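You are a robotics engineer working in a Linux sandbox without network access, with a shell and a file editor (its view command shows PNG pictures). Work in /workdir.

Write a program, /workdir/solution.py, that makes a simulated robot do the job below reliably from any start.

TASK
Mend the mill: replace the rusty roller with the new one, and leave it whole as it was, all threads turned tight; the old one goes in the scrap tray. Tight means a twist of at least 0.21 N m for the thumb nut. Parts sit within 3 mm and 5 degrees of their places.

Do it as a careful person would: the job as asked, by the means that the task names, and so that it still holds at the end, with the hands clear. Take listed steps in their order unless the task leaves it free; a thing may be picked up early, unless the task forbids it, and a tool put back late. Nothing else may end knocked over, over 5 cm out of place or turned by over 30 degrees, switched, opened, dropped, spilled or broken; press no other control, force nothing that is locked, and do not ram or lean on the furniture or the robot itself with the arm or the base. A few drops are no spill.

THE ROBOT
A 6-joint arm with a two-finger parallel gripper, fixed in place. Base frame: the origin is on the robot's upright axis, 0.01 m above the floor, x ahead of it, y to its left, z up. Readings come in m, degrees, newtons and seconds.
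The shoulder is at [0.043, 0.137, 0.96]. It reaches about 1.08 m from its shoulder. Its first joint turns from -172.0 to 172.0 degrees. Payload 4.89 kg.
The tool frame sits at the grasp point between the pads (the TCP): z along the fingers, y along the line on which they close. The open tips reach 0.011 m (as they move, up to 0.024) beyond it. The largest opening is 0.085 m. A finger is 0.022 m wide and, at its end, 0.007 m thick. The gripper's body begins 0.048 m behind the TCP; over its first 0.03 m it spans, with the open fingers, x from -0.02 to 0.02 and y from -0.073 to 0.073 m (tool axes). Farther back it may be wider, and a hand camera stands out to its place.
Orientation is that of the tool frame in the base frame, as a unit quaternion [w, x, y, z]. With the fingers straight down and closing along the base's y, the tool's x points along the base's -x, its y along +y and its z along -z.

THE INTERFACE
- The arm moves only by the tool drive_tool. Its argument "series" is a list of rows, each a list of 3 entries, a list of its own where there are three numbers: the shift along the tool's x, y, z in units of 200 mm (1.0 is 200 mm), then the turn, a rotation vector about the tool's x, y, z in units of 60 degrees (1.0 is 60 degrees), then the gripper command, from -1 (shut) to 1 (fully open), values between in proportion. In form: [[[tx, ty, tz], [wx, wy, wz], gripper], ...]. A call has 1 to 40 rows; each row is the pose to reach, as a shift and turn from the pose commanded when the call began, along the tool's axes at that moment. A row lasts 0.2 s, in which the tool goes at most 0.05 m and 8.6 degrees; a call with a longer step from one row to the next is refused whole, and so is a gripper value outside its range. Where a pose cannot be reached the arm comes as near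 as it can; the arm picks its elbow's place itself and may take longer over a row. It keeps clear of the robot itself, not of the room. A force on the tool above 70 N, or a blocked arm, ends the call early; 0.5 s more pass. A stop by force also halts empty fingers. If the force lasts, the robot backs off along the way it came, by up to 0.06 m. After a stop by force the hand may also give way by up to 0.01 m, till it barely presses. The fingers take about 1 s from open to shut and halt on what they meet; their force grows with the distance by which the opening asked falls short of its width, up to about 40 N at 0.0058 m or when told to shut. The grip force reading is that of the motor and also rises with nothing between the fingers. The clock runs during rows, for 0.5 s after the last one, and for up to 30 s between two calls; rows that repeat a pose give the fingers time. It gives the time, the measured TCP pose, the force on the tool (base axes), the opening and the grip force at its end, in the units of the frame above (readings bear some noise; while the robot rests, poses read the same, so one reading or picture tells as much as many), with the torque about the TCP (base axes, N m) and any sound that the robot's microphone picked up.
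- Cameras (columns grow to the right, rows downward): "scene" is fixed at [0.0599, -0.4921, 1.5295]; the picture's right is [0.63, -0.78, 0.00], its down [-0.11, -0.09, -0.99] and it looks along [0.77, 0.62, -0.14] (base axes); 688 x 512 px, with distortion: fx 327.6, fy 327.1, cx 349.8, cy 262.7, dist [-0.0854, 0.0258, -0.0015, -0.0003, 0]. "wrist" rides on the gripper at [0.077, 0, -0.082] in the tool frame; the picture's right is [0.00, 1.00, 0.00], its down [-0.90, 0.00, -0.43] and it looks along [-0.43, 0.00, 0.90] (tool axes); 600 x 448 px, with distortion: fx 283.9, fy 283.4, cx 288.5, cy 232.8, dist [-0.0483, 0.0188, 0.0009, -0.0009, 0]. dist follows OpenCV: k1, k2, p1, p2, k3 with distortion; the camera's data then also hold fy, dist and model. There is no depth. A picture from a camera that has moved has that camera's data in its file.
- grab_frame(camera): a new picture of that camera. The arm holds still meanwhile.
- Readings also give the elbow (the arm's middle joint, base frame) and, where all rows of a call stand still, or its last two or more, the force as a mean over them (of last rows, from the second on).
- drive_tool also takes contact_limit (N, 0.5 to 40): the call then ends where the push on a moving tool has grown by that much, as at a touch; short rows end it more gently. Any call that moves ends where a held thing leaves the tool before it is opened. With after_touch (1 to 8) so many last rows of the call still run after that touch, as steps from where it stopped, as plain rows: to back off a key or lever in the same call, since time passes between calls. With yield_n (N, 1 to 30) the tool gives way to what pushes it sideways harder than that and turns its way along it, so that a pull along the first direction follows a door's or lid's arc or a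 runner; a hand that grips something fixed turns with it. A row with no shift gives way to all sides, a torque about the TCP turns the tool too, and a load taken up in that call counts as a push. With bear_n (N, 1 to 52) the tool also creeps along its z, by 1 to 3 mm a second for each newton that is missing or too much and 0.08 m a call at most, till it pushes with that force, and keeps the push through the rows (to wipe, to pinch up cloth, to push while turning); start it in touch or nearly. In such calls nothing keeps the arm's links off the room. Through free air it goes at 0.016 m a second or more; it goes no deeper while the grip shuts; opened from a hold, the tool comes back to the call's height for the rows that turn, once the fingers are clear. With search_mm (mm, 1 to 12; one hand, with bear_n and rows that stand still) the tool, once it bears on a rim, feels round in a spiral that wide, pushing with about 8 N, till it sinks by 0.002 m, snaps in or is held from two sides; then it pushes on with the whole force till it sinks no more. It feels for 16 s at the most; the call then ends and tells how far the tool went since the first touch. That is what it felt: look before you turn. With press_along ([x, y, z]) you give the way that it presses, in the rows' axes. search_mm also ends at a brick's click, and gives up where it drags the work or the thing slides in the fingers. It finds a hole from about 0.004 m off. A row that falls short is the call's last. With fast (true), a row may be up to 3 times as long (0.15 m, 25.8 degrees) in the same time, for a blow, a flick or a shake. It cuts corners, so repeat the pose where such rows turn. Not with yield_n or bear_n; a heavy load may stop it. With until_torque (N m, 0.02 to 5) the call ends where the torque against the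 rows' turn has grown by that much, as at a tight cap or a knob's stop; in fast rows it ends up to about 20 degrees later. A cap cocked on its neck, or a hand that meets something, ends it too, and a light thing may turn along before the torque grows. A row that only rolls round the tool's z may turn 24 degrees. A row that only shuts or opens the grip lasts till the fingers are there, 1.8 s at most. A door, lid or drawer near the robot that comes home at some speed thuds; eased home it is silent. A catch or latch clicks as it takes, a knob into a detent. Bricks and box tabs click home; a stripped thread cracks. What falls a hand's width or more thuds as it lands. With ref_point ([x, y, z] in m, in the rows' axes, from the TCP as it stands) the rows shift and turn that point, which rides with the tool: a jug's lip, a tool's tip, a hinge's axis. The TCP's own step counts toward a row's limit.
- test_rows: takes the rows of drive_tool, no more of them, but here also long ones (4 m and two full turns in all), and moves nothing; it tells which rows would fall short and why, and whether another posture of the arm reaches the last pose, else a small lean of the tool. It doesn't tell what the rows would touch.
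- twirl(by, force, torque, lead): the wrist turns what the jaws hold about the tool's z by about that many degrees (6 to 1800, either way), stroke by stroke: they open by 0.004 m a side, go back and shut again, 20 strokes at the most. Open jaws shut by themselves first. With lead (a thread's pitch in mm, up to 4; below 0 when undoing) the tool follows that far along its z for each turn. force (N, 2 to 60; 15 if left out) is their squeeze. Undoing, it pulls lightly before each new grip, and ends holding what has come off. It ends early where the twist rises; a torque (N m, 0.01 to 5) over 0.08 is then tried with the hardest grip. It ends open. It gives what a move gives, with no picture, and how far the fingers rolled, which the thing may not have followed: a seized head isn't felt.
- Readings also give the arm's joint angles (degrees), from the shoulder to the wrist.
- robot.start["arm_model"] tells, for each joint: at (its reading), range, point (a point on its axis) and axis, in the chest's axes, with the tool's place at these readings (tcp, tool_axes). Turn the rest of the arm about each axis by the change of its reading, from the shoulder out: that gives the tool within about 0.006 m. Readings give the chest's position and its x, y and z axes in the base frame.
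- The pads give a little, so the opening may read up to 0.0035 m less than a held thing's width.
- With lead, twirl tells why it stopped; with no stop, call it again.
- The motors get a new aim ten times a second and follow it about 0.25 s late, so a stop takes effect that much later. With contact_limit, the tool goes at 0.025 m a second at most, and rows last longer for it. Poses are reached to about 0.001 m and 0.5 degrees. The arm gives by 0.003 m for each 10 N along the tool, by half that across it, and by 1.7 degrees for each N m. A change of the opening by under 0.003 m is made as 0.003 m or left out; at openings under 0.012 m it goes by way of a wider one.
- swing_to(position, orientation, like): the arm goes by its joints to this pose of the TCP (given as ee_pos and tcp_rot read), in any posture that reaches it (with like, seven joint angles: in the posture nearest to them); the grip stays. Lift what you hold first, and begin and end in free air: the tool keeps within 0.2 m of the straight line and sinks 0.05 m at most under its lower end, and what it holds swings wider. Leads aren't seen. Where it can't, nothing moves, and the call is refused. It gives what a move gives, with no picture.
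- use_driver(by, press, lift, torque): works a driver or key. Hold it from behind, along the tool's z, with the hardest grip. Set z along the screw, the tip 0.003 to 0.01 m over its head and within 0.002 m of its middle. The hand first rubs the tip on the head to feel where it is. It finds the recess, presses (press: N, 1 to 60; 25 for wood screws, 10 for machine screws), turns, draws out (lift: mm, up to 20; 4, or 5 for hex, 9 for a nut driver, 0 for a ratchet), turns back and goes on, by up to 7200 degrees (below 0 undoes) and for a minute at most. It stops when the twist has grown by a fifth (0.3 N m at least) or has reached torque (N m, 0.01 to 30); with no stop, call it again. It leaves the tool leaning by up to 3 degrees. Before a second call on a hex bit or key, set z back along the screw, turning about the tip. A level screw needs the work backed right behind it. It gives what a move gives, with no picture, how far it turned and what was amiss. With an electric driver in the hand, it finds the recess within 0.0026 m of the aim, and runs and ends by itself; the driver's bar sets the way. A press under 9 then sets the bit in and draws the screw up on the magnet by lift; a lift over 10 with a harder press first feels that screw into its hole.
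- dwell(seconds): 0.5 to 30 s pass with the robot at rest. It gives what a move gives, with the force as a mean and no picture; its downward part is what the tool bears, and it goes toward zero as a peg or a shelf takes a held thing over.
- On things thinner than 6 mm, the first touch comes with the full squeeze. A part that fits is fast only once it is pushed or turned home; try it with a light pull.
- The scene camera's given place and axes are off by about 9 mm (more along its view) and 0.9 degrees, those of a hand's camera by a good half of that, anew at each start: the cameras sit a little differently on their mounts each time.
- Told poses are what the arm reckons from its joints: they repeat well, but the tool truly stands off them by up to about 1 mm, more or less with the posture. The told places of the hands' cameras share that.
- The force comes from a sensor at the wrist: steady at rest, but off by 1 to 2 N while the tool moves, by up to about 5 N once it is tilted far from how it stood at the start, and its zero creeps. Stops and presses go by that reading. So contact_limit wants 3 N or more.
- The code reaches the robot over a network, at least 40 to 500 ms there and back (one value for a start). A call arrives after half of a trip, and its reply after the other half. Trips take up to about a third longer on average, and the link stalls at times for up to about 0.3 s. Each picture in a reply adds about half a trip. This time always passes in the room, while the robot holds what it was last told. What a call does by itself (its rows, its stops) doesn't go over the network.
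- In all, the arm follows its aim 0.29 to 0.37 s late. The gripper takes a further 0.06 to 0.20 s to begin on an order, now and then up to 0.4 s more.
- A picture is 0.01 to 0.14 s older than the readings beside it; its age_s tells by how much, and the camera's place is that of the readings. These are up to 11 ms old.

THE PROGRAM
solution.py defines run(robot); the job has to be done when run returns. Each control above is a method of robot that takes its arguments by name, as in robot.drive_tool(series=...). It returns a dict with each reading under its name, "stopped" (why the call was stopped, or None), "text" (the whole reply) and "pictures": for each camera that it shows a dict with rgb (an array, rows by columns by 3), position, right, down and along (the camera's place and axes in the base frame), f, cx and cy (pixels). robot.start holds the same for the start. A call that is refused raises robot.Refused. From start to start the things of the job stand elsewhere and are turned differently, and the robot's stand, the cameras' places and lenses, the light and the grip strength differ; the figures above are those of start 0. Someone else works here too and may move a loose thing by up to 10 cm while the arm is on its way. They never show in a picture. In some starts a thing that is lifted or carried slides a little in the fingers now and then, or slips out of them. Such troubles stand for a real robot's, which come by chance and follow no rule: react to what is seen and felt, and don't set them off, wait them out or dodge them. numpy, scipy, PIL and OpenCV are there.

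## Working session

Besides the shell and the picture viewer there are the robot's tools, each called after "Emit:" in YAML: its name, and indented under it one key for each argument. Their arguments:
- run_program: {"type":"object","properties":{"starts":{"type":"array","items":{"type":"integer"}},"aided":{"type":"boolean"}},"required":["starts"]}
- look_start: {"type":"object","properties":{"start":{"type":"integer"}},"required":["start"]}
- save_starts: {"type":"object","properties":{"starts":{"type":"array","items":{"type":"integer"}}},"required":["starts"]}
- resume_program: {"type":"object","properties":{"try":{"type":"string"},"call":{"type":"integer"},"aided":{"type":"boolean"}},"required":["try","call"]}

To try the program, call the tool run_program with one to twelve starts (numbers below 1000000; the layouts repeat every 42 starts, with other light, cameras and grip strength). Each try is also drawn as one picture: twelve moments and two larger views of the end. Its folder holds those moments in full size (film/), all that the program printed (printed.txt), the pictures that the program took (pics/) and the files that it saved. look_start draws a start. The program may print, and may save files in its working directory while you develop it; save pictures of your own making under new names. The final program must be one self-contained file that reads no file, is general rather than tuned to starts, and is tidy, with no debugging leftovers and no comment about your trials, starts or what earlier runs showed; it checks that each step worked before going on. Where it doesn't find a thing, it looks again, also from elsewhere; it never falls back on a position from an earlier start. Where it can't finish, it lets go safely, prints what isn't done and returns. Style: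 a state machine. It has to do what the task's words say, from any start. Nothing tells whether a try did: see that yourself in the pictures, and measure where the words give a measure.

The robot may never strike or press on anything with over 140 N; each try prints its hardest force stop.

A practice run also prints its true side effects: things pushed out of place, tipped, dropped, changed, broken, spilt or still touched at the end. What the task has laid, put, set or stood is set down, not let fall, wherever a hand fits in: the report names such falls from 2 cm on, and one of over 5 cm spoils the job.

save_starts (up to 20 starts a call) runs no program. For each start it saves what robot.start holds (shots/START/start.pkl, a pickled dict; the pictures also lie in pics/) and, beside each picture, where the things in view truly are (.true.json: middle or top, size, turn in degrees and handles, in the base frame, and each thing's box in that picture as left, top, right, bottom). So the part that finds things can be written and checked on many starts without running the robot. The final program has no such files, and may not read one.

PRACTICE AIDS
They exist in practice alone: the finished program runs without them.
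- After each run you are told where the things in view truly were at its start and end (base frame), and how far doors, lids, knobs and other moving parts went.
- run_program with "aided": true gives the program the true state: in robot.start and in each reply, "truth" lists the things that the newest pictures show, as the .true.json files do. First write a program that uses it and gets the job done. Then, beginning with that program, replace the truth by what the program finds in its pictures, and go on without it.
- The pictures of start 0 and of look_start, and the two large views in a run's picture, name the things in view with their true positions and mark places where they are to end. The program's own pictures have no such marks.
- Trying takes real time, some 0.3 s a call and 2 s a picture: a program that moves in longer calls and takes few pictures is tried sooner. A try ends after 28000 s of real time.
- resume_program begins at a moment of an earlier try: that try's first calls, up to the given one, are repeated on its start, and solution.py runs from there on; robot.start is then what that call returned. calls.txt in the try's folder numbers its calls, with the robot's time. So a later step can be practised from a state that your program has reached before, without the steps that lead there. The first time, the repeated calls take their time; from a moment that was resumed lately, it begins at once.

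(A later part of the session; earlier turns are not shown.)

```bash
cd /workdir && cat src/f_worker.py
```

```text
# ---------------------------------------------------------------- handling

Grip = namedtuple('Grip', 'pose width opening cost')        # pose: the tool in the part's frame
WEIGHTS = {NUT: 0.1, CRANK: 1.3, BRIDGE: 5.3, NEW_ROLLER: 7.0, RUSTY_ROLLER: 7.0}
JOINT_RADIUS = 60.0
PADS = Z * 12                                               # where the pads bear, in the tool frame
AMPLE = 12.0                                                # room round the hand at a grip
PROBES = [(0, 0), (1, 0), (-1, 0), (0, 1), (0, -1), (2, 0), (-2, 0), (1, 1), (-1, -1), (1, -1), (-1, 1)]


def journal_grips(leans):
    grips = []
    for lean in leans:
        depth = (11.5 - 11 * np.sin(np.radians(abs(lean)))) / np.cos(np.radians(lean))
        grips += [Grip(Pose(Z * 125, down(heading, lean)).backed(tip_reach(12) - depth), 12, 30, abs(lean) / 8)
                  for heading in range(0, 360, 15)]
    return grips


def leaning_grips(pose):
    return journal_grips((0, 15, -15, 25, -25, 35, -35, 45))


def body_grips(pose):
    """Grips across a roller's body at its centre of weight, from above where it lies."""
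    over = bearing(pose.R[2] if pose.tilt > 20 else -pose.p @ pose.R)
    sides = {0: 0, 15: 2, -15: 2} if pose.tilt > 20 else {side: abs(side) / 60 for side in range(-120, 121, 20)}
    return [Grip(Pose(Z * 55, down(over + side + 180 * (lean > 0), lean)).backed(11), 40.5, opening,
                 cost + (abs(lean) - 55) / 10 + (60 - opening) / 4)
            for lean in (55, -55, 65, -65) for opening in (60, 52) for side, cost in sides.items()]


def plain_grips(name, pose):
    """Grips from above on a nut, the crank or the bridge."""
    if name == 'crank':
        return [Grip(Pose(Z * 27.5, down(heading)), 24, 45, cost) for heading, cost in ((180, 0), (0, 8))]
    if name == 'bridge':
        return [Grip(Pose([x, 0, 16], down(heading)), 58, 75, cost)
                for x, heading, cost in ((-17, 0, 0), (17, 180, 2), (17, 0, 6), (-17, 180, 6))]
    outward = bearing(pose.p) - pose.yaw
    return [Grip(Pose(Z * 18, down(outward + side)), 29.2, 45, abs(side) / 60) for side in range(-90, 91, 30)]


class Worker:
    """The arm at the bench: it looks, travels, picks up and puts down."""

    def __init__(self, robot):
        self.arm = Arm(robot)
        self.mount, self.gains, self.bench = np.zeros(7), None, None
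        self.held = self.grip = self.hold = self.seen_hold = None       # hold: the part in the tool frame

    # -- moving about

    def load(self, tool):
        return [(SHAPES[self.held], tool @ self.hold)] if self.held else []

    def lowest(self, tool):
        bodies = [(hand_shape(self.arm.width), tool), (CAMERA_BODY, tool)] + self.load(tool)
        return min(pose(shape.corners)[:, 2].min() for shape, pose in bodies)

    def room(self, tool, opening, load=(), skip=()):
        """The clearance round the arm with the tool at this pose; far below zero if it is out of reach."""
        if not self.arm.kin.reaches(tool):
            return -99.0
        hand, floor = hand_shape(opening), self.bench.floor
        if min(pose(shape.corners)[:, 2].min() for shape, pose in [(hand, tool), *load]) < floor - 0.5:
            return -50.0
        joints = self.bench.distance(self.arm.kin.solve(tool)['chain'][1:], skip, JOINT_RADIUS + 30) - JOINT_RADIUS
        return min(joints, tool(CAMERA_BODY.corners)[:, 2].min() - floor - 10,
                   self.bench.clearance([(CAMERA_BODY, tool)], skip, 40) - 10,
                   self.bench.clearance([(hand, tool), *load], skip))

    def within_reach(self, pose):
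        """The pose, moved in or out till the arm reaches it."""
        inward = unit((self.arm.kin.origin - pose.p) * (1, 1, 0))
        shifts = sorted(range(-150, 400, 10), key=abs)
        return next((pose.shifted(inward * s) for s in shifts if self.arm.kin.reaches(pose.shifted(inward * s))), pose)

    def route_to(self, goal):
        """The way up, across and down to the goal, at the lowest height that leaves ample room; None if there is none."""
        start, best = self.arm.aim, (1.0, None)
        low = max(start.p[2], goal.p[2])
        for height in np.arange(low, max(low + 1, self.bench.mill.p[2] + 270), 25):
            route = [start, self.within_reach(start.at_height(height)), self.within_reach(goal.at_height(height)), goal]
            merit = self.route_merit(route, best[0])
            if merit > best[0]:
                best = (merit, route)
            if merit >= 22:
                break
        return best[1]

    def travel(self, goal):
        route = self.route_to(goal)
        if route is None:
            raise Trouble('there is no free way for the arm')
        for pose, step in zip(route[1:], (20, 30, 15)):
            change = self.arm.aim.inv() @ pose
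            if norm(change.p) > 0.5 or norm(rotvec(change.R)) > 0.3:
                self.arm.go(pose, step)

    def route_merit(self, route, to_beat):
        """The least room along a route, with an allowance near its ends; crossing low counts against it."""
        legs = [self.arm.path(a, b, 20, 12) for a, b in zip(route, route[1:])]
        merit = 30.0
        if len(legs[1]) > 4:
            merit = min(merit, 22 + (min(self.lowest(pose) for pose in legs[1]) - self.bench.skyline()) / 10)
        for pose in legs[1] + legs[0] + legs[2]:
            room = self.room(pose, self.arm.width, self.load(pose))
            from_end = min(norm(pose.p - end.p) + norm(rotvec(pose.R @ end.R.T)) for end in (route[0], route[-1]))
            merit = min(merit, room + max(0.0, 25 - 0.2 * from_end) if room > 1 or from_end < 8 else room)
            if merit <= to_beat:
                break
        return merit

    # -- looking

    def see(self):
        tool = self.arm.pose
        return View(self.arm.picture(), [(hand_shape(self.arm.width), tool)] + self.load(tool), self.mount, self.gains)

    def sight_lines(self, target):
        """Tool axes for looking, each with the direction in which the target is to lie; a held part only turns."""
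        if not self.held:
            return [(down(heading, max(0, slant - 16)), down(heading, slant)[:, 2])
                    for slant in (8, 28, 45) for heading in bearing(target) + np.arange(-135, 136, 45)]
        turned = [rot(Z * angle) @ self.arm.aim.R for angle in range(0, 360, 45)]
        return [(axes, min((axes @ unit([up, side, 1]) for up in (0, -0.4)), key=lambda sight: sight[2]))
                for axes in turned for side in (-0.5, 0.5)]

    def inspect(self, target, earlier=(), nearest=200, skip=()):
        """A new view of the target, from a side that the earlier views don't have."""
        probes = target + vec(*[(x, y, 0) for x in (-25, 0, 25) for y in (-25, 0, 25)])
        things, skyline, options = self.bench.things(*skip), self.bench.skyline(), []
        for axes, sight in self.sight_lines(target):
            tools = [Pose(target - d * sight - axes @ CAMERA_AT, axes) for d in range(nearest, 520, 40)]
            tool = next((t for t in tools if self.lowest(t) > skyline and self.arm.kin.reaches(t, 15, 160)
                         and self.room(t, self.arm.width, self.load(t)) > 20), None)
            if tool is not None:
                eye = tool(CAMERA_AT)
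                hidden = np.any([s.hides(p.inv()(eye), p.inv()(probes)) for s, p in things + self.load(tool)], 0)
                novelty = min([angle_between(sight, target - view.eye.p) for view in earlier] + [32])
                options.append((2 * novelty - 100 * hidden.mean() - 0.1 * norm(target - eye)
                                - 0.3 * angle_between(sight, -Z) - 0.05 * norm(rotvec(axes @ self.arm.aim.R.T)), tool))
        for _, tool in sorted(options, key=lambda option: -option[0])[:6]:
            if self.route_to(tool):
                self.travel(tool)
                return self.see()
        raise Trouble('there is no place to look from')

    def two_views(self, name, target, earlier=(), nearest=200):
        if not self.held and self.arm.opening < 70 and self.room(self.arm.aim, 85) > 8:
            self.arm.jaws(85)
        first = self.inspect(target, earlier, nearest, (name,))
        return [first, self.inspect(target, [*earlier, first], nearest, (name,))]

    def confirm(self, name, views):
        """True if the views show the thing about where it was; its pose is then refined."""
        bench, pose = self.bench, self.bench.poses[name]
        found = bench.settle(name, views, pose, 2.0 * (pose.tilt > 4))
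        if bench.merit(name, views, found) < FOUND:
            return False
        bench.poses[name] = found
        return True

    def unmoved(self, name, view):
        """True if the one view shows the thing just where it was."""
        bench, pose = self.bench, self.bench.poses[name]
        found = bench.settle(name, [view], pose, 0.0)
        return norm((found.p - pose.p)[:2]) < 3 and bench.merit(name, [view], found) > 0.7 * FOUND

    def locate(self, name):
        """Looks at a loose thing from two sides, and searches round about if it isn't where it was."""
        bench, views = self.bench, []
        for nearest in (200, 200, 340, 200, 400, 200):
            fresh = self.two_views(name, bench.poses[name](SHAPES[name].middle), views, nearest)
            if self.confirm(name, fresh):
                return bench.poses[name]
            views += fresh
            pose, merit = bench.find(name, views, [bench.place_of(name)])
            if merit > 0.7 * FOUND:
                bench.poses[name] = pose
        raise Trouble('the %s is not to be seen' % name)

    def all_as_known(self, view, place):
        """False if something unknown shows near the place; the loose things round it are then looked up anew."""
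        bench = self.bench
        odd = [spot for spot in bench.strangers([view], 10) if norm((spot - place)[:2]) < 200]
        moved = [name for name in bench.loose() if any(norm(bench.place_of(name) - spot) < 260 for spot in odd)
                 and not self.unmoved(name, view)]
        shifts = [norm(bench.poses[name].p - self.locate(name).p) for name in moved]
        return max(shifts, default=0.0) < 4

    # -- picking up

    def best_place(self, name, hold, opening, poses):
        """The room for the hand and the pose: the first of a part's poses with ample room, else the one with most."""
        best = (-99.0, None)
        for pose in poses:
            tool, room = pose @ hold.inv(), AMPLE
            for check in (tool, tool.backed(45), tool.raised(35)):
                if room > max(best[0], 0):
                    room = min(room, self.room(check, opening, skip=(name,)))
            if room > best[0] and self.arm.kin.reaches(tool, roll=165):
                best = (room, pose)
            if best[0] >= AMPLE:
                break
        return best

    def choose(self, name, grips, places=None):
        """The grip with most room, both where the part is and at one of its `places(hold)`; None if none will do."""
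        best, onward = (-np.inf, None), {}
        for grip in sorted(grips, key=lambda g: g.cost):
            if best[0] >= AMPLE - grip.cost:
                break
            hold = grip.pose.inv()
            room = self.best_place(name, hold, grip.opening, [self.bench.poses[name]])[0]
            if places and room > 1 and room - grip.cost > best[0]:
                room = min(room, self.best_place(name, hold, grip.opening, places(hold))[0])
            if room > 1 and room - grip.cost > best[0]:
                best = (room - grip.cost, grip)
        return best[1]

    def reach_for(self, name, grips, places=None):
        """Brings the open fingers round a part, with the best of its `grips(pose)`."""
        arm, bench = self.arm, self.bench
        loose = name not in bench.seated
        for attempt in range(5):
            if loose:
                self.locate(name)
            grip = self.choose(name, grips(bench.poses[name]), places)
            if grip is None:
                raise Trouble('the hand has no room at the ' + name)
            tool = bench.poses[name] @ grip.pose
            if self.room(arm.aim, grip.opening) < 15:
                arm.go(self.within_reach(arm.aim.raised(20)), 10)
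            arm.jaws(grip.opening)
            if not self.approach(tool.backed(45), tool.p) or loose and not self.unmoved(name, self.see()):
                continue
            arm.go(tool.backed(36), 8, within=0.5)
            if not arm.feel(tool, step=4):
                arm.go(tool, within=0.5)
                self.grip = grip
                return
            arm.go(arm.pose.backed(norm(tool.backed(45).p - arm.pose.p)), 8)
        raise Trouble('the fingers do not get round the ' + name)

    def approach(self, tool, place):
        """Travels to the pose.  If that is down among the loose things, it first looks; false if these have moved."""
        depth = self.bench.skyline() - self.lowest(tool)
        if depth > 0:
            self.travel(self.within_reach(tool.raised(depth + 3)))
            if not self.all_as_known(self.see(), place):
                return False
        self.travel(tool)
        return True

    def take(self, name):
        """Shuts the fingers on the part and notes how it looks in them."""
        arm = self.arm
        arm.jaws(0)
        if abs(arm.width - self.grip.width) > 3.5:
            arm.jaws(self.grip.opening)
            raise Trouble('the fingers did not shut on the ' + name)
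        self.bench.seated.discard(name)
        hold = arm.pose.inv() @ self.bench.poses.pop(name)
        self.held, arm.held_width = name, arm.width
        self.hold = hold.shifted(-Y * hold(self.grip.pose(PADS))[1])
        self.seen_hold = self.sight_hold(self.hold, False)[0]

    def sight_hold(self, hold, slid):
        """How the part seems to sit in the fingers, near `hold` or, if it may have `slid`, farther off."""
        view, tool, shape = self.see(), self.arm.pose, SHAPES[self.held]
        view.riders = view.riders[:1]
        pads, covers = tool(PADS), self.bench.things()
        guesses = [(tool @ hold, 0.5)]
        if slid:
            shifts = vec(*[(x, 0, z) for x in range(-10, 11) for z in range(-6, 15)]) @ tool.R.T
            tilted = [(tool @ hold).turned(tool.R[:, 1] * tilt, pads) for tilt in range(-21, 22, 3)]
            scores = np.array([likeness([view], shape, pose, covers, shifts, 2.0) for pose in tilted])
            guesses += [(tilted[k].shifted(shifts[scores[k].argmax()]), 3.0) for k in np.argsort(-scores.max(1))[:3]]
            guesses.append((tool @ hold, 3.0))
        found = [fit([view], shape, guess, [play, 0.7, play, 0.3, play, play if 'roller' in self.held else 0.5],
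                     covers, tool.R, pads, (8, 6, 4, 3, 2, 1.5, 1.5))[0] for guess, play in guesses]
        merits = [self.bench.merit(self.held, [view], pose) for pose in found]
        slides = [tool.inv() @ pose @ hold.inv() for pose in found]
        best = int(np.argmax([merit - 0.02 * norm(slide(PADS) - PADS) - 0.01 * norm(rotvec(slide.R))
                              for merit, slide in zip(merits, slides)]))
        before, after = tool(hold(shape.cloud)), found[best](shape.cloud)
        plain = np.linalg.norm(view.project(after) - view.project(before), axis=1).mean() > 1.5
        if slid and not (plain and np.linalg.norm(after - before, axis=1).max() > 1 and merits[best] > 0.5 * FOUND):
            return hold, merits[best]
        return slides[best] @ hold, merits[best]

    def check_hold(self):
        """Allows for any slide of the part since it was last seen in the fingers."""
        seen = self.sight_hold(self.seen_hold, True)[0]
        self.hold, self.seen_hold = seen @ self.seen_hold.inv() @ self.hold, seen

    def lift(self, height, limit=25.0):
        if self.arm.feel(self.arm.aim.raised(height), limit, step=4):
            raise Trouble('the %s does not come away' % self.held)

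    # -- putting down

    def tool_for(self, pose):
        return pose @ self.hold.inv()

    def carry(self, places, height):
        """Brings the held part to this height over the best of its `places(hold)`, and gives that place."""
        for attempt in range(4):
            room, pose = self.best_place(self.held, self.hold, self.grip.opening, places(self.hold))
            if room < 0:
                break
            if self.approach(self.tool_for(pose.raised(height + 12)), pose.p):
                self.check_hold()
                self.arm.go(self.tool_for(pose.raised(height)), 6, within=0.4)
                return pose
        raise Trouble('there is no free place for the ' + self.held)

    def let_go(self, hanging):
        """Lets the support take the part's weight, opens and backs away."""
        arm = self.arm
        arm.ease(hanging + WEIGHTS[SHAPES[self.held]] + 0.5)
        self.bench.poses[self.held], self.held = arm.pose @ self.hold, None
        arm.jaws(self.grip.opening)
        arm.go(self.within_reach(arm.pose.backed(45)), 8)

    def set_down(self, pose):
        """Lowers the held part till it rests at the pose, and lets go."""
        arm, goal = self.arm, self.tool_for(pose)
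        hanging = arm.weigh()
        if not arm.feel(goal.raised(-8), limit=4) or arm.pose.p[2] > goal.p[2] + 6:
            arm.go(arm.pose.raised(20), 8)
            raise Trouble('the %s did not come to rest where it should' % self.held)
        self.let_go(hanging)

    def table_places(self, name, yaw=0.0):
        turns = [rot(Z * (yaw + side)) @ rot(RESTS[SHAPES[name]][0][0]) for side in (0, 45, -45, 90, -90)]
        return self.bench.parking(name, turns, self.arm.kin.origin)[:150]

    def park(self):
        """Puts the held part aside on the table."""
        yaw = (self.arm.pose @ self.hold).yaw
        self.set_down(self.carry(lambda hold: self.table_places(self.held, yaw), 14))

    def insert(self, seat, entry, pace=0.0, twist=0.0, slack=2.5):
        """Lowers the held part from `entry` onto the seat, and gives the upward force while it still hung free.

        Where it catches, it is tried `pace` aside and `twist` turned; with no pace, it feels round in a spiral.
        """
        arm, height = self.arm, entry + 3
        hanging = arm.weigh()
        for count, (ahead, aside) in enumerate(PROBES if pace else PROBES[:4]):
            if count % 3 == 1:
                self.check_hold()
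            side = unit(arm.pose.R[:, 1] * (1, 1, 0))
            goal = self.tool_for(seat.spun(twist * (0, 1, -1)[count % 3]))
            goal = goal.shifted(pace * (ahead * np.cross(side, Z) + aside * side))
            arm.go(goal.raised(height), 6, within=0.4)
            touched = arm.feel(goal.raised(-slack - 4), limit=3.5, step=1.2)
            if touched and not pace and arm.pose.p[2] - goal.p[2] > slack:
                arm.drive([arm.aim] * 10, bear_n=6, search_mm=5, press_along=(-arm.aim.R[2]).tolist())
            height = arm.pose.p[2] - goal.p[2]
            if touched and abs(height) < slack:
                return hanging
            height = height + 3 if height > 0 else entry + 3
            arm.go(arm.pose.at_height(goal.p[2] + height), 6)
        arm.go(self.tool_for(seat.raised(entry + 15)), 6)
        raise Trouble('the %s does not go onto its seat' % self.held)
```

```bash
cd /workdir && cat src/g_job.py dev/trace.py dev/lib.py dev/ed.py
```

```text
# ---------------------------------------------------------------- the job

TORQUE = 0.3
SURVEY = [(0, 10, 150, 90, 0), (70, -40, 150, 165, 15), (-200, -30, 160, 90, 0), (-70, -40, 150, 15, 15),
          (150, -30, 160, 90, 0), (330, 20, 160, 125, 0), (60, -120, 150, 80, 25)]      # x, y, z, heading, pitch
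LYING = 85.5                        # a roller's tilt when it lies on its gear and its body
THREAD = 7.5                        # how far over its seat a nut's thread begins


class Job(Worker):
    """The steps of the repair.  Each checks its own result and may be run again after a trouble."""

    def find_mill(self):
        arm = self.arm
        outward = bearing(arm.pose.p)
        home = rot(Z * outward) @ vec(np.clip(norm(arm.pose.p[:2]), 640, 700), 0, np.clip(arm.pose.p[2], 1130, 1180))
        arm.go(arm.aim.at_height(max(home[2], arm.aim.p[2])).shifted((home - arm.aim.p) * (0.3, 0.3, 0)))
        arm.go(Pose(home, arm.aim.R))
        doubtful = []
        for turn in (0, -50, 50, -100, 100):
            arm.go(Pose(home, down(outward + turn, 15)))
            merit, guess = spot_mill([self.see()])
            if merit < 0.85:
                doubtful.append((merit, guess))
            elif self.survey(guess):
                return
        if not any(self.survey(guess) for merit, guess in sorted(doubtful, key=lambda d: -d[0]) if merit > 0.4):
            raise Trouble('the mill is not to be seen')

    def survey(self, guess):
        """Views what may be the mill from all sides; true if it is, and the bench is then laid out."""
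        arm, views = self.arm, []
        for side in (-9, 9):
            place = rot(Z * (bearing(guess.p) + side)) @ vec(np.clip(norm(guess.p[:2]) - 130, 500, 720), 0, 1110)
            arm.go(self.within_reach(Pose(place, down(bearing(guess.p) - 2 * side, 8))))
            views.append(self.see())
        merit, mill = spot_mill(views)
        mill = max((mill, mill.spun(180)), key=lambda pose: pose.R[:, 1] @ pose.p)
        if merit < 0.5 or calibrate(views, mill, self.mount, 30)[2] < 0.5:
            return False
        for x, y, z, heading, pitch in SURVEY:
            arm.go(self.within_reach(mill @ Pose([x, y, z], down(heading, pitch))))
            views.append(self.see())
        mill, mount, agreement = calibrate(views, mill, self.mount, 30)
        if agreement < 0.55:
            arm.go(self.within_reach(arm.aim.at_height(1130)))
            return False
        self.mount, self.bench, self.views = mount, Bench(mill), views
        self.gains = self.bench.colour_gains(views)
        for view in views:
            view.sort_colours(self.gains)
        self.bench.chart(views, 160)
        return True

    def gauge_mill(self):
        """Feels the bridge's height, and fits mill and camera again with close views."""
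        arm, mill = self.arm, self.bench.mill
        touch = mill @ Pose([-58, 12, 6 + tip_reach(0)], down(0))
        self.travel(touch.raised(45))
        views = self.views + [self.see()]
        arm.jaws(0)
        arm.go(touch.raised(20), 8, within=0.5)
        hanging = arm.weigh()
        touched = arm.feel(touch.raised(-8), limit=3.5, step=1.2)
        arm.ease(hanging + 2)
        error = arm.pose.p[2] - touch.p[2]
        arm.go(touch.raised(45), 8)
        arm.jaws(85)
        if not touched or abs(error) > 6:
            raise Trouble('the bridge is not felt where it is seen')
        self.travel(self.within_reach(mill @ Pose([88, 0, 75], down(180))))
        views.append(self.see())
        mill, self.mount, _ = calibrate(views, mill.raised(error), self.mount, 0.01)
        self.bench, self.views = Bench(mill), views
        self.bench.chart(views, 160)

    def find_things(self):
        bench, views = self.bench, self.views
        elsewhere = [bench.mill([x, y, TABLE]) for x, y in ((350, 0), (100, 130), (100, -130), (-200, -80), (-200, 130))]
        for name in ('tray', 'stand', 'new roller'):
            pose, merit = bench.find(name, views)
            for place in elsewhere:
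                if merit > FOUND:
                    break
                views = views + [self.inspect(place, views, 320)]
                pose, merit = bench.find(name, views)
            if merit > 0.7 * FOUND:
                bench.poses[name] = pose
            elif name != 'stand':
                raise Trouble('the %s is not to be seen' % name)
        bench.chart(views, 45)

    # -- crank, nuts and bridge

    def pick(self, name, height):
        self.reach_for(name, lambda pose: plain_grips(name, pose))
        self.take(name)
        self.lift(height)

    def take_off(self, name, height):
        """Lifts a part off the mill and puts it aside."""
        if self.bench.poses[name](SHAPES[name].corners)[:, 2].min() > self.bench.floor + 6:
            self.pick(name, height)
            self.park()

    def undo_nut(self, name):
        arm, bench = self.arm, self.bench
        if name not in bench.seated:
            return self.take_off(name, 20)
        self.reach_for(name, lambda pose: plain_grips(name, pose))
        for _ in range(8):
            arm.twirl(-1800)
            if 'stopped' in arm.text:
                break
        if 'come off' not in arm.text:
            raise Trouble('the %s does not come off' % name)
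        bench.poses[name] = arm.pose @ self.grip.pose.inv()
        self.take(name)
        self.lift(15)
        self.park()

    def fit_nut(self, name):
        arm, bench = self.arm, self.bench
        self.pick(name, 20)
        start = bench.seat(name).raised(THREAD)
        ahead = bearing(start.p) - bearing(-self.tool_for(start).R[:, 0])
        start = self.carry(lambda hold: [start.spun(ahead + side) for side in (0, 45, -45, 90, -90)], 12)
        arm.ease(self.insert(start, 9, slack=4) + 2)
        bench.poses[name], self.held = bench.seat(name), None
        bench.seated.add(name)
        for _ in range(8):
            arm.twirl(1800, torque=TORQUE)
            if 'stopped' in arm.text:
                break
        tight = 'rose to the torque' in arm.text
        arm.jaws(45)
        arm.go(arm.pose.raised(45), 8)
        if not (tight and self.sits(name)):
            raise Trouble('the %s does not go tight on the bridge' % name)

    def put_on(self, name, entry, **search):
        self.pick(name, 20)
        seat = self.bench.seat(name)
        seat = self.carry(lambda hold: [Pose(seat.p).spun(seat.yaw)], entry + 5)
        self.let_go(self.insert(seat, entry, **search))
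        if not self.sits(name):
            raise Trouble('the %s does not sit in its place' % name)

    def sits(self, name):
        """Looks whether a part is in its place on the mill."""
        bench, shape = self.bench, SHAPES[name]
        seat = bench.seat(name)
        views = self.two_views(name, seat(Z * shape.high[2] * 0.7), nearest=160)
        pose = fit(views, shape, seat, [3, 3, 3, 3, 3, 5], bench.things(name))[0]
        error = seat.inv() @ pose
        if (bench.merit(name, views, pose) > FOUND and norm(error.p) < 2.5 and error.tilt < 4.5
                and (shape is NUT or abs(error.yaw) < (12 if shape is NEW_ROLLER else 4.5))):
            bench.poses[name] = seat
            bench.seated.add(name)
            return True
        return False

    # -- the rollers

    def aside(self):
        """The level direction in which the roller to be changed comes clear of the other two."""
        return self.bench.mill.R @ unit([*np.subtract(RUSTY_AT, DRIVE_AT), 0] - 10 * Y)

    def standing_places(self, name):
        """Upright poses for a roller: in the stand if that is free, else on the table."""
        bench = self.bench
        spots = [Pose(bench.poses['stand'](Z * 7))] if 'stand' in bench.poses else []
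        spots = [spot for spot in spots if bench.clearance([(SHAPES[name], spot)], (name, 'stand')) > 8]
        return spots + self.table_places(name)[:1]

    def stand_down(self, places):
        """Stands the held roller on its lower pin."""
        pose = self.carry(places, 18)
        if pose.p[2] > self.bench.floor + 4:
            self.let_go(self.insert(pose, 13, pace=2.0, slack=5))
        else:
            self.set_down(pose)

    def tray_places(self, hold):
        """Poses of the rusty roller lying on the tray's floor, with the hand above it."""
        tray, places = self.bench.poses['tray'], []
        for slant, along in ((0, 0), (0, 18), (0, -18), (15, 0), (-15, 0), (15, 18), (-15, 18), (15, -18), (-15, -18)):
            for way in (90, -90):
                turn = rot(Z * (tray.yaw + way + slant)) @ rot(Y * LYING) @ rot(-Z * bearing(hold.inv().axis))
                places.append(resting(RUSTY_ROLLER, turn, tray([0, along, 4])))
        return places

    def mill_places(self, hold):
        seat = self.bench.seat('new roller')
        return [seat.spun(angle) for angle in np.arange(0, 360, TOOTH)]

    def spots_for(self, name, grips, places):
        """The standing places from which the roller can be taken on with one of `grips(pose)`, at all turns."""
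        was, spots = self.bench.poses[name], []
        for spot in self.standing_places(name):
            self.bench.poses[name] = spot
            if self.choose(name, grips(spot), places):
                spots += [spot.spun(angle) for angle in range(0, 360, 20)]
        self.bench.poses[name] = was
        return spots

    def draw_rusty_roller(self):
        arm, name = self.arm, 'rusty roller'
        if name not in self.bench.seated:
            return
        spots = self.spots_for(name, body_grips, self.tray_places)
        self.reach_for(name, lambda pose: journal_grips((0, 15, -15)))
        self.take(name)
        self.lift(19)
        arm.go(arm.aim.shifted(6 * self.aside() + 2 * Z), 3)
        arm.go(arm.aim.raised(14), 5)
        arm.go(arm.aim.shifted(20 * self.aside()), 5)
        self.stand_down(lambda hold: spots)

    def scrap_rusty_roller(self):
        name = 'rusty roller'
        self.locate('tray')
        self.reach_for(name, body_grips, self.tray_places)
        self.take(name)
        self.lift(25)
        self.set_down(self.carry(self.tray_places, 30))
        if not self.scrapped():
            raise Trouble('the rusty roller does not lie in the tray')

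    def scrapped(self):
        corners = self.locate('tray').inv()(self.locate('rusty roller')(RUSTY_ROLLER.corners))
        return bool((abs(corners) < TRAY.high + 40 * Z).all())

    def stand_new_roller(self):
        """A new roller that lies or leans is taken by its body and stood up, to free its journal for the fingers."""
        name = 'new roller'
        if self.locate(name).tilt < 10 and self.choose(name, leaning_grips(None), self.mill_places):
            return
        spots = self.spots_for(name, leaning_grips, self.mill_places)
        self.reach_for(name, body_grips, lambda hold: spots)
        self.take(name)
        self.lift(25)
        self.stand_down(lambda hold: spots)

    def fit_new_roller(self):
        arm, name = self.arm, 'new roller'
        self.stand_new_roller()
        self.reach_for(name, leaning_grips, self.mill_places)
        self.take(name)
        self.lift(25)
        seat = self.best_place(name, self.hold, self.grip.opening, self.mill_places(self.hold))[1]
        self.carry(lambda hold: [seat.shifted(26 * self.aside() + 20 * Z)], 13)
        arm.go(self.tool_for(seat.shifted(5 * self.aside()).raised(33)), 5)
        arm.go(self.tool_for(seat.shifted(5 * self.aside()).raised(19)), 5)
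        self.let_go(self.insert(seat, 16, pace=1.5, twist=5, slack=4))
        if not self.sits(name):
            raise Trouble('the new roller does not stand in its socket')

    def withdraw(self):
        self.travel(self.within_reach(self.bench.mill @ Pose([0, -100, 220], down(90))))


# Each state: what is done in it, and the state that follows.
STATES = {
    'find the mill': (Job.find_mill, 'gauge the mill'),
    'gauge the mill': (Job.gauge_mill, 'find the loose things'),
    'find the loose things': (Job.find_things, 'take off the crank'),
    'take off the crank': (lambda job: job.take_off('crank', 30), 'undo the left nut'),
    'undo the left nut': (lambda job: job.undo_nut('left nut'), 'undo the right nut'),
    'undo the right nut': (lambda job: job.undo_nut('right nut'), 'take off the bridge'),
    'take off the bridge': (lambda job: job.take_off('bridge', 50), 'draw the rusty roller'),
    'draw the rusty roller': (Job.draw_rusty_roller, 'scrap the rusty roller'),
    'scrap the rusty roller': (Job.scrap_rusty_roller, 'fit the new roller'),
    'fit the new roller': (Job.fit_new_roller, 'put on the bridge'),
    'put on the bridge': (lambda job: job.put_on('bridge', 44, pace=1.0), 'tighten the left nut'),
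    'tighten the left nut': (lambda job: job.fit_nut('left nut'), 'tighten the right nut'),
    'tighten the right nut': (lambda job: job.fit_nut('right nut'), 'put on the crank'),
    'put on the crank': (lambda job: job.put_on('crank', 22, twist=4), 'withdraw'),
    'withdraw': (Job.withdraw, None),
}
TRIES = 3


def run(robot):
    job, state, troubles = Job(robot), 'find the mill', 0
    while state:
        step, following = STATES[state]
        step(job)
        state = following


# ======== development tracing (not part of the final program)
import pickle, time, functools, traceback
np.set_printoptions(suppress=True, linewidth=200, precision=1)
T = dict(job=None, calls=0, pics=0, clock=0, depth=0); LOGF = open('log.txt', 'w')
def L(*a):
    print('%4d %4.0fs p%-3d' % (T['calls'], T['clock'], T['pics']), ' ' * T['depth'], *a, file=LOGF, flush=True)
def ms(p):
    b = T['job'] and T['job'].bench; q = b.mill.inv() @ p if b else p
    return '%s y%.1f t%.1f' % (q.p, q.yaw, min(q.tilt, 180 - q.tilt) if q.tilt > 110 else q.tilt)
def fmt(v):
    if isinstance(v, Pose): return ms(v)
    if isinstance(v, Grip): return 'grip(h%.0f l%.0f o%d)' % (bearing(-v.pose.R[:, 0]), -np.degrees(np.arcsin(v.pose.R[2, 0])), v.opening)
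    if isinstance(v, (float, np.floating)): return '%.2f' % v
    if isinstance(v, tuple): return '(' + ' '.join(fmt(x) for x in v) + ')'
    if isinstance(v, list): return '[%d]' % len(v)
    if isinstance(v, (str, int, bool, np.bool_, type(None))) or (isinstance(v, np.ndarray) and v.size < 9): return str(v)
    return '.'
def trace(cls, name, head=False, extra=None):
    f = getattr(cls, name) if cls else globals()[name]
    @functools.wraps(f)
    def g(*a, **k):
        t = time.process_time(); args = ' '.join(fmt(x) for x in a[1:])
        if head: L('>', name, args); T['depth'] += 1
        try: r = f(*a, **k)
        except Exception as e:
            L('!', name, repr(e)); raise
        finally:
            if head: T['depth'] -= 1
        t = time.process_time() - t
        if not head or r is not None: L(name, '' if head else args, '->', fmt(r), extra(a[0]) if extra else '', '(%.0fs cpu)' % t if t > 2 else '')
        return r
    setattr(cls, name, g) if cls else globals().__setitem__(name, g)
def armstate(a): return '@%s F%s w%.1f %s' % (ms(a.pose), a.force, a.width, ' '.join(l[:70] for l in a.text.split('\n') if l.startswith(('stopped', 'sound', 'out of'))))
for n in ('insert', 'recover'):
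    if hasattr(Job, n): trace(Worker if hasattr(Worker, n) else Job, n, True)
for n in ('unmoved', 'all_as_known', 'choose'): trace(Worker, n)
for n in ('sits', 'spots_for', 'scrapped'):
    if hasattr(Job, n): trace(Job, n)
trace(Arm, 'twirl', extra=armstate)
_feel = Arm.feel
def feel_(self, goal, *a, **k):
    r = _feel(self, goal, *a, **k)
    if r: L('touch', ms(self.pose), 'short %.1f' % norm(self.pose.p - goal.p), 'F', self.force)
    return r
Arm.feel = feel_
def staged(name, f):
    def g(job):
        L('==', name)
        try: return f(job)
        except Exception as e: L('!!', repr(e)); raise
    return g
for n in STATES: STATES[n] = (staged(n, STATES[n][0]),) + STATES[n][1:]
trace(Bench, 'find'); trace(None, 'calibrate'); trace(None, 'spot_mill')
_merit = Bench.merit
def merit_(self, name, views, pose):
    r = _merit(self, name, views, pose); who = traceback.extract_stack(limit=3)
    if not any(w.name in ('find', 'sight_hold') for w in who): L('merit', name, len(views), ms(pose), '%.2f' % r)
    return r
Bench.merit = merit_
_sight = Worker.sight_hold
def sight_(self, hold, play):
    r = _sight(self, hold, play); pt = hold.inv()(Z * 12)
    L('sight', self.held, play, 'shift', r[0](pt) - hold(pt), 'turn', rotvec(r[0].R @ hold.R.T), 'merit %.2f w%.1f' % (r[1], self.arm.width)); return r
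Worker.sight_hold = sight_
_see = Worker.see
def see_(self):
    v = _see(self); T['pics'] += 1; pk = lambda p: p and (p.p, p.R); b = self.bench
    pickle.dump(dict(pic=v.picture, tool=pk(self.arm.pose), width=self.arm.width, held=self.held, hold=pk(self.hold), mount=self.mount, gains=self.gains,
                     mill=b and pk(b.mill), poses=b and {n: pk(p) for n, p in b.poses.items()}, seated=b and b.seated, top=b and np.packbits(b.top), clutter=b and np.uint8(b.clutter / 2)), open('v%03d.pkl' % T['pics'], 'wb'))
    return v
Worker.see = see_
_init = Job.__init__
def init_(self, robot): T['job'] = self; self.bench = None; _init(self, robot)
Job.__init__ = init_
class Spy:
    def __init__(s, r): s.r = r; s.start = r.start; s.Refused = r.Refused
    def __getattr__(s, n):
        def f(**k):
            rep = getattr(s.r, n)(**k); T['calls'] += 1; T['clock'] = rep.get('clock', T['clock'])
            odd = [l[:90] for l in rep['text'].split('\n') if l.startswith(('sound', 'heard', 'out of', 'the tool went')) or (l.startswith('stopped') and n == 'drive_tool' and 'contact_limit' not in k)]
            if odd: L('**', odd)
            return rep
        return f
_run = run
def run(robot):
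    try: _run(Spy(robot))
    except Exception: L(traceback.format_exc()); print('EXC', traceback.format_exc()[-200:])
    L('end cpu %.0f' % time.process_time())
import pickle, glob, json, sys, time
exec(''.join(open(f).read() for f in sorted(glob.glob('/workdir/src/[a-z]_*.py'))))
np.set_printoptions(suppress=True, linewidth=200, precision=2)
def load_views(path):
    return [View(p, [(hand_shape(w), Pose(tp, tR))], np.zeros(7)) for p, tp, tR, w in pickle.load(open(path, 'rb'))]
MILL1 = Pose([80.7,723.0,877.5], rot(Z*2.62)); MOUNT1 = np.array([0.2,-4.2,-6.9,0.23,0.03,0.59,0])
def load_shot(path, width=85):
    p = pickle.load(open(path, 'rb'))
    v = View(p, [(hand_shape(p.get('width', width)), Pose(np.array(p['tool'][0])*1000, p['tool'][1]))], MOUNT1); v.truth = p.get('truth'); return v
def overlay(v, things, scale=2, hand=False, crop=None):
    im = cv2.resize(v.picture['rgb'][:, :, ::-1].copy(), None, fx=scale, fy=scale, interpolation=cv2.INTER_CUBIC)
    for k, (s, p) in enumerate(things):
        e = v.edges_of(s, p, [t for j, t in enumerate(things) if j != k])
        for x, y in (v.project(p(e[:, :3])) + 0.5) * scale - 0.5: cv2.circle(im, (int(round(x*8)), int(round(y*8))), 6, (0, 255, 0), -1, cv2.LINE_AA, 3)
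    if hand:
        for x, y in (v.project(v.riders[0][1](v.riders[0][0].edges[:, :3])) + 0.5) * scale - 0.5: cv2.circle(im, (int(round(x*8)), int(round(y*8))), 6, (255, 0, 255), -1, cv2.LINE_AA, 3)
    if crop is not None:
        c = v.project(np.array(crop[0])[None])[0] * scale; r = int(crop[1] * scale)
        im = cv2.getRectSubPix(im, (2*r, 2*r), (float(c[0]), float(c[1])))
    return im
def sheet(ims, cols, out='/tmp/o.png'):
    h = max(i.shape[0] for i in ims); w = max(i.shape[1] for i in ims); rows = -(-len(ims) // cols)
    M = np.zeros((rows*h, cols*w, 3), np.uint8)
    for k, i in enumerate(ims): M[k//cols*h:k//cols*h+i.shape[0], k%cols*w:k%cols*w+i.shape[1]] = i if i.ndim == 3 else i[..., None]
    cv2.imwrite(out, M)
def truth_of(start):
    out = []
    for f in glob.glob('/workdir/shots/%d/pics/*.true.json' % start):
        j = json.load(open(f)); out += j if isinstance(j, list) else j.get('things', j)
    return out
import os
def survey(start, run='017'):
    vs = load_views('/workdir/runs/%s_start%d/views.pkl' % (run, start))[-9:]
    c = '/workdir/runs/%s_start%d/cal.pkl' % (run, start)
    if not os.path.exists(c):
        m, mill = spot_mill(vs[:2]); mill = max((mill, mill.spun(180)), key=lambda q: q.R[:, 1] @ q.p)
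        mill, mount, ok = calibrate(vs, mill, np.zeros(7), 30); pickle.dump((mill.p, mill.R, mount), open(c, 'wb'))
    p, R, mount = pickle.load(open(c, 'rb'))
    for v in vs: v.remount(mount)
    return vs, Pose(p, R)
STARTS = (10,24,26,40,41,4,8,35,27)
def load(run, k):
    d = pickle.load(open(glob.glob('/workdir/runs/%s/v%03d.pkl' % (run, k))[0], 'rb')); tool = Pose(*d['tool'])
    v = View(d['pic'], [(hand_shape(d['width']), tool)], d['mount'], d['gains']); v.tool = tool; v.d = d
    v.held = d['held']; v.hold = d['hold'] and Pose(*d['hold'])
    if d['mill']:
        b = v.bench = Bench(Pose(*d['mill'])); b.poses = {n: Pose(*p) for n, p in d['poses'].items()}; b.seated = d['seated']
        b.top = np.unpackbits(d['top'])[:b.top.size].reshape(b.top.shape) > 0; b.clutter = np.float32(d['clutter']) * 2
    return v
class FakeRobot:
    def __init__(s, start): s.start = pickle.load(open('/workdir/shots/%d/start.pkl' % start, 'rb'))
def job_at(run, k):
    v = load(run, k); j = Job(FakeRobot(1)); j.bench = v.bench; j.arm.pose = j.arm.aim = v.tool; j.arm.width = v.d['width']; j.held, j.hold, j.mount, j.gains = v.held, v.hold, v.d['mount'], v.d['gains']; return j, v
def sub(f, a, b):
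    f = '/workdir/src/' + f if '/' not in f else f
    s = open(f).read(); assert s.count(a) == 1, (f, s.count(a), a); open(f, 'w').write(s.replace(a, b))
def between(f, a, b, new):
    f = '/workdir/src/' + f if '/' not in f else f
    s = open(f).read(); i = s.index(a); j = s.index(b, i + 1) if b else len(s); open(f, 'w').write(s[:i] + new + s[j:])
```

```bash
cd /workdir && W=150 ./lg '022_start24' | grep -v "merit .* 2 \[" | head -170; ls runs/022_start24 | grep -v pkl
```

```text
# 022_start24
0 p0 == find the mill
4 p1 spot_mill -> (1.19 [521.2 500.4 882.4] y137.2 t0.0) 
8 p3 spot_mill -> (1.11 [519.3 498.1 883.3] y137.5 t0.0) (2s cpu)
8 p3 calibrate [519.3 498.1 883.3] y-42.5 t0.0 [0. 0. 0. 0. 0. 0. 0.] 30 -> ([523.1 498.3 874.1] y-42.8 t0.0 [-2.3 1.4 0.6 1. -0. 0.3 0.4] 0.78) 
22 p10 calibrate [519.3 498.1 883.3] y-42.5 t0.0 [0. 0. 0. 0. 0. 0. 0.] 30 -> ([524. 497.5 876.1] y-42.2 t0.0 [-6.2 -0.4 1.1 0.6 0.3 -0.3 -0.1] 0.77) 
22 p10 == gauge the mill
33 p11 touch [-58.5 12. 29.9] y179.6 t0.4 short 8.0 F [-0.2 -0.3 0.7]
40 p12 calibrate [0. 0. 0.] y-0.0 t0.0 [-6.2 -0.4 1.1 0.6 0.3 -0.3 -0.1] 0.01 -> ([-0.1 -0.1 0.] y-0.0 t0.0 [-6.3 -0.8 1.4 0.6 0.3 -0.3 -0.1] 0.77) 
40 p12 == find the loose things
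40 p12 find tray [11] -> ([379.8 -49.2 -135.3] y-155.7 t0.0 1.00) (9s cpu)
40 p12 find stand [11] -> ([225.2 -30.3 -135.3] y90.0 t0.0 1.06) 
40 p12 find new roller [11] -> ([182.4 -14.8 -116.8] y-47.3 t85.1 0.91) (3s cpu)
40 p12 == take off the crank
40 p12 choose crank [2] None -> grip(h180 l-0 o45) 
54 p13 sight crank False shift [-0.8 -0.3 0.1] turn [0.1 -0.3 0.1] merit 0.52 w24.0
58 p14 all_as_known . [468.9 698.6 744.1] -> True 
60 p15 sight crank True shift [0. 0. 0.] turn [0. 0. 0.] merit 0.69 w24.0
67 p15 touch [-179.6 105.1 -105.] y-119.6 t15.8 short 8.6 F [-0.5 -0.5 0.7]
70 p15 == undo the left nut
70 p15 choose left nut [7] None -> grip(h93 l-0 o45) 
78 p15 twirl -1800 -> 860.00 @[-88.2 0. 34.4] y53.0 t0.3 F[-0.3 -0.1 0.3] w43.9 
79 p15 twirl -1800 -> 720.00 @[-88.3 -0.2 38.4] y52.4 t0.9 F[-0.4 -0.1 0.1] w43.9 
80 p15 twirl -1800 -> 720.00 @[-88.3 -0.2 45.3] y51.8 t0.9 F[-0.7 0.1 0.] w28.8 stopped: it has come off its thread and is still held 
82 p16 sight left nut False shift [0.8 0.1 1.2] turn [0. 0.2 0.] merit 0.33 w28.8
87 p17 all_as_known . [328.7 580. 747.8] -> True 
89 p18 sight left nut True shift [0. 0. 0.] turn [0. 0. 0.] merit 0.58 w28.8
92 p18 touch [-199.7 -70.2 -108.4] y141.9 t0.2 short 9.9 F [-0.4 -0.3 0.7]
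95 p18 == undo the right nut
95 p18 choose right nut [7] None -> grip(h79 l-0 o45) 
111 p18 twirl -1800 -> 860.00 @[88. 0.4 34.6] y38.8 t0.6 F[-0.2 0.1 -0.2] w44.9 
112 p18 twirl -1800 -> 720.00 @[87.3 0.1 37.9] y38.6 t0.3 F[0.1 0.4 -0.3] w44.4 
113 p18 twirl -1800 -> 720.00 @[87.5 0. 46.3] y38.5 t0.2 F[-0.7 0.3 -0.4] w29.5 stopped: it has come off its thread and is still held 
115 p19 sight right nut False shift [1. 0.2 0.6] turn [-0. -0. -0.] merit 0.19 w29.5
119 p20 all_as_known . [732.5 429.9 747.8] -> True 
121 p21 sight right nut True shift [0. 0. 0.] turn [0. 0. 0.] merit 0.52 w29.5
124 p21 touch [200.1 90.4 -107.2] y38.5 t0.2 short 11.1 F [-0.3 -0.1 0.4]
127 p21 == take off the bridge
127 p21 choose bridge [4] None -> grip(h-0 l-0 o75) 
137 p22 sight bridge False shift [-0.2 0. 0.] turn [-0. -0.2 0.] merit 0.86 w58.1
142 p23 all_as_known . [265.2 718.5 746.8] -> True 
144 p24 sight bridge True shift [0. 0. 0.] turn [0. 0. 0.] merit 0.86 w58.1
151 p24 touch [-340.2 -26.8 -113.1] y-90.2 t0.2 short 8.2 F [0.1 0.2 -2.2]
154 p24 == draw the rusty roller
154 p24 choose rusty roller [104] . -> grip(h66 l55 o60) 
154 p24 choose rusty roller [104] . -> grip(h-77 l-55 o60) 
154 p24 spots_for rusty roller . . -> [36] 
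154 p24 choose rusty roller [72] None -> grip(h120 l-0 o30) 
170 p25 sight rusty roller False shift [-0.1 0. -0.] turn [0.1 -0.1 0.2] merit 0.72 w12.0
178 p26 all_as_known . [670.3 323.8 747.8] -> True 
180 p27 sight rusty roller True shift [0. 0. 0.] turn [0. 0. 0.] merit 1.32 w12.0
185 p27 > insert [225.2 -30.3 -128.3] y42.2 t0.0 13
192 p27 touch [225.9 -30.4 7.1] y-17.6 t0.3 short 7.2 F [-0.6 -0.3 -5.4]
192 p27 insert -> -5.76 
195 p27 == scrap the rusty roller
208 p31 choose rusty roller [104] . -> grip(h67 l55 o60) 
212 p32 all_as_known . [666.3 315.7 808.3] -> True 
214 p33 merit rusty roller 1 [224.7 -29.9 -128.6] y41.6 t0.0 1.68
214 p33 unmoved rusty roller . -> True 
225 p34 sight rusty roller False shift [0.2 0.1 0.1] turn [-0.1 -0. -0.] merit 1.03 w40.8
230 p35 all_as_known . [793.7 270.9 764.7] -> True 
232 p36 sight rusty roller True shift [-2.1 -0.2 -0.6] turn [0. 4. 0.4] merit 1.13 w40.8
239 p36 touch [376.4 -39.2 -95.4] y114.9 t26.3 short 9.7 F [0.2 -1.9 -5.9]
255 p40 scrapped -> True 
255 p40 == fit the new roller
261 p42 choose new roller [192] . -> grip(h-0 l-0 o30) 
261 p42 choose new roller [192] . -> grip(h-0 l-0 o30) 
261 p42 spots_for new roller . . -> [36] 
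267 p44 choose new roller [24] . -> grip(h151 l-65 o60) 
271 p45 all_as_known . [592.7 344.6 773.7] -> True 
273 p46 merit new roller 1 [181.2 -15.3 -116.3] y-51.4 t84.4 0.63
273 p46 unmoved new roller . -> True 
280 p47 sight new roller False shift [-1.4 0.2 -0.7] turn [-0.1 -0.7 0.] merit 0.60 w40.3
284 p48 all_as_known . [670.3 323.8 747.8] -> True 
286 p49 sight new roller True shift [0. 0. 0.] turn [0. 0. 0.] merit 1.09 w40.3
291 p49 > insert [225.2 -30.3 -128.3] y62.2 t0.0 13
298 p49 touch [216.8 -36.4 -53.4] y32.7 t64.7 short 24.5 F [-0.8 -1.2 -0.1]
300 p50 sight new roller True shift [0. 0. 0.] turn [0. 0. 0.] merit 1.12 w40.3
304 p50 touch [214.9 -37.4 -53.5] y33.0 t64.7 short 24.4 F [-1.4 -1.7 0.5]
311 p50 touch [218.4 -34.6 -67.9] y33.0 t64.7 short 10.0 F [-1.5 -1.1 -0.1]
311 p50 insert -> -2.02 
321 p52 choose new roller [192] . -> grip(h-0 l-0 o30) 
325 p53 merit new roller 1 [225.5 -30.1 -128.8] y62.6 t0.0 0.67
325 p53 unmoved new roller . -> True 
332 p54 sight new roller False shift [-0.3 -0.5 -0.2] turn [-0. -0.1 0.3] merit 0.59 w12.0
337 p55 all_as_known . [535.6 436.2 775.8] -> True 
339 p56 sight new roller True shift [0. 0. 0.] turn [0. 0. 0.] merit 0.96 w12.0
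343 p56 > insert [34. -17. -120.3] y120.0 t0.0 16
350 p56 touch [33.7 -16.6 18.6] y-60.3 t0.3 short 9.5 F [0.2 -0.3 -5.]
350 p56 insert -> -5.59 
360 p58 sits new roller -> True 
360 p58 == put on the bridge
368 p60 choose bridge [4] None -> grip(h-0 l-0 o75) 
372 p61 all_as_known . [253.9 705.7 762.8] -> True 
374 p62 merit bridge 1 [-339.9 -9.7 -129.3] y89.8 t0.0 1.04
374 p62 unmoved bridge . -> True 
385 p63 sight bridge False shift [-0.6 -0.2 -0.3] turn [0.1 -0. -0.1] merit 0.85 w58.1
390 p64 sight bridge True shift [0. 0. 0.] turn [0. 0. 0.] merit 0.91 w58.1
395 p64 > insert [0. 0. 0.] y0.0 t0.0 44
403 p64 touch [-17.6 -0.1 16.1] y-179.9 t0.2 short 6.2 F [0.9 0. -4.6]
403 p64 insert -> -4.83 
412 p66 sits bridge -> True 
412 p66 == tighten the left nut
418 p68 choose left nut [7] None -> grip(h-121 l-0 o45) 
422 p69 all_as_known . [329.3 579.8 765.8] -> True 
424 p70 merit left nut 1 [-199.7 -69.8 -128.3] y-137.6 t0.0 0.84
424 p70 unmoved left nut . -> True 
435 p71 sight left nut False shift [-0.2 -0.1 -0.1] turn [0. -0.2 -0.] merit 0.44 w29.5
439 p72 sight left nut True shift [0. 0. 0.] turn [0. 0. 0.] merit 0.48 w29.5
444 p72 > insert [-88. 0. 20.5] y-56.6 t0.0 9
450 p72 touch [-88.3 -0.1 38.5] y2.8 t0.0 short 7.8 F [1.1 -0.3 0.2]
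450 p72 insert -> 0.21 
452 p72 twirl 1800 -> 1150.00 @[-88.5 0.2 35.2] y113.2 t0.5 F[0.3 -0.1 -0.] w44.4 
453 p72 twirl 1800 -> 900.00 @[-88.4 -0.4 34.2] y113.0 t0.3 F[-0.1 -0.3 -0.3] w44.4 
454 p72 twirl 1800 -> 103.00 @[-88.5 0. 34.3] y-133.2 t0.3 F[0.3 -0.6 0.1] w43.9 stopped: the twist at the wrist rose to the torque asked for 
463 p74 sits left nut -> True 
463 p74 == tighten the right nut
469 p76 choose right nut [7] None -> grip(h-70 l-0 o45) 
473 p77 all_as_known . [732.2 429.2 768.] -> True 
475 p78 merit right nut 1 [200.6 90.5 -128.3] y137.0 t0.0 0.79
475 p78 unmoved right nut . -> True 
484 p79 sight right nut False shift [-0. -0.3 0.7] turn [0. 0.3 0.] merit 0.41 w29.3
488 p80 sight right nut True shift [0. 0. 0.] turn [0. 0. 0.] merit 0.56 w29.3
493 p80 > insert [88. 0. 20.5] y-120.7 t0.0 9
500 p80 touch [88.8 0.1 40.5] y-11.5 t0.3 short 10.1 F [1. 0.1 0.4]
500 p80 insert -> -0.30 
502 p80 twirl 1800 -> 1150.00 @[87.8 -0.5 36.8] y98.4 t0.5 F[0.4 -0.1 0.2] w43.9 
503 p80 twirl 1800 -> 900.00 @[87.8 0.4 34.4] y98.8 t0.6 F[0.5 -0.2 0.3] w43.9 
504 p80 twirl 1800 -> 103.00 @[88. 0.4 34.3] y-147.7 t0.2 F[0.6 -0.5 -0.1] w43.9 stopped: the twist at the wrist rose to the torque asked for 
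513 p82 sits right nut -> True 
513 p82 == put on the crank
519 p84 choose crank [2] None -> grip(h180 l-0 o45) 
523 p85 all_as_known . [462.1 695.6 770.7] -> True 
525 p86 merit crank 1 [-175.4 112. -132.] y-120.3 t15.8 0.79
525 p86 unmoved crank . -> True 
530 p87 sight crank False shift [-0.5 -0.1 -0.2] turn [0. -0.3 0.5] merit 0.76 w24.0
534 p88 sight crank True shift [0. 0. 0.] turn [0. 0. 0.] merit 0.59 w24.0
539 p88 > insert [0. 17. 16.9] y-75.0 t0.0 22
544 p88 touch [-0.3 17.4 43.8] y-75.0 t0.1 short 5.6 F [0.2 -0.6 0.5]
544 p88 insert -> -0.58 
554 p90 sits crank -> True 
554 p90 == withdraw
556 p90 end cpu 40
calls.txt
film
film.png
log.txt
pics
printed.txt
solution.py
```

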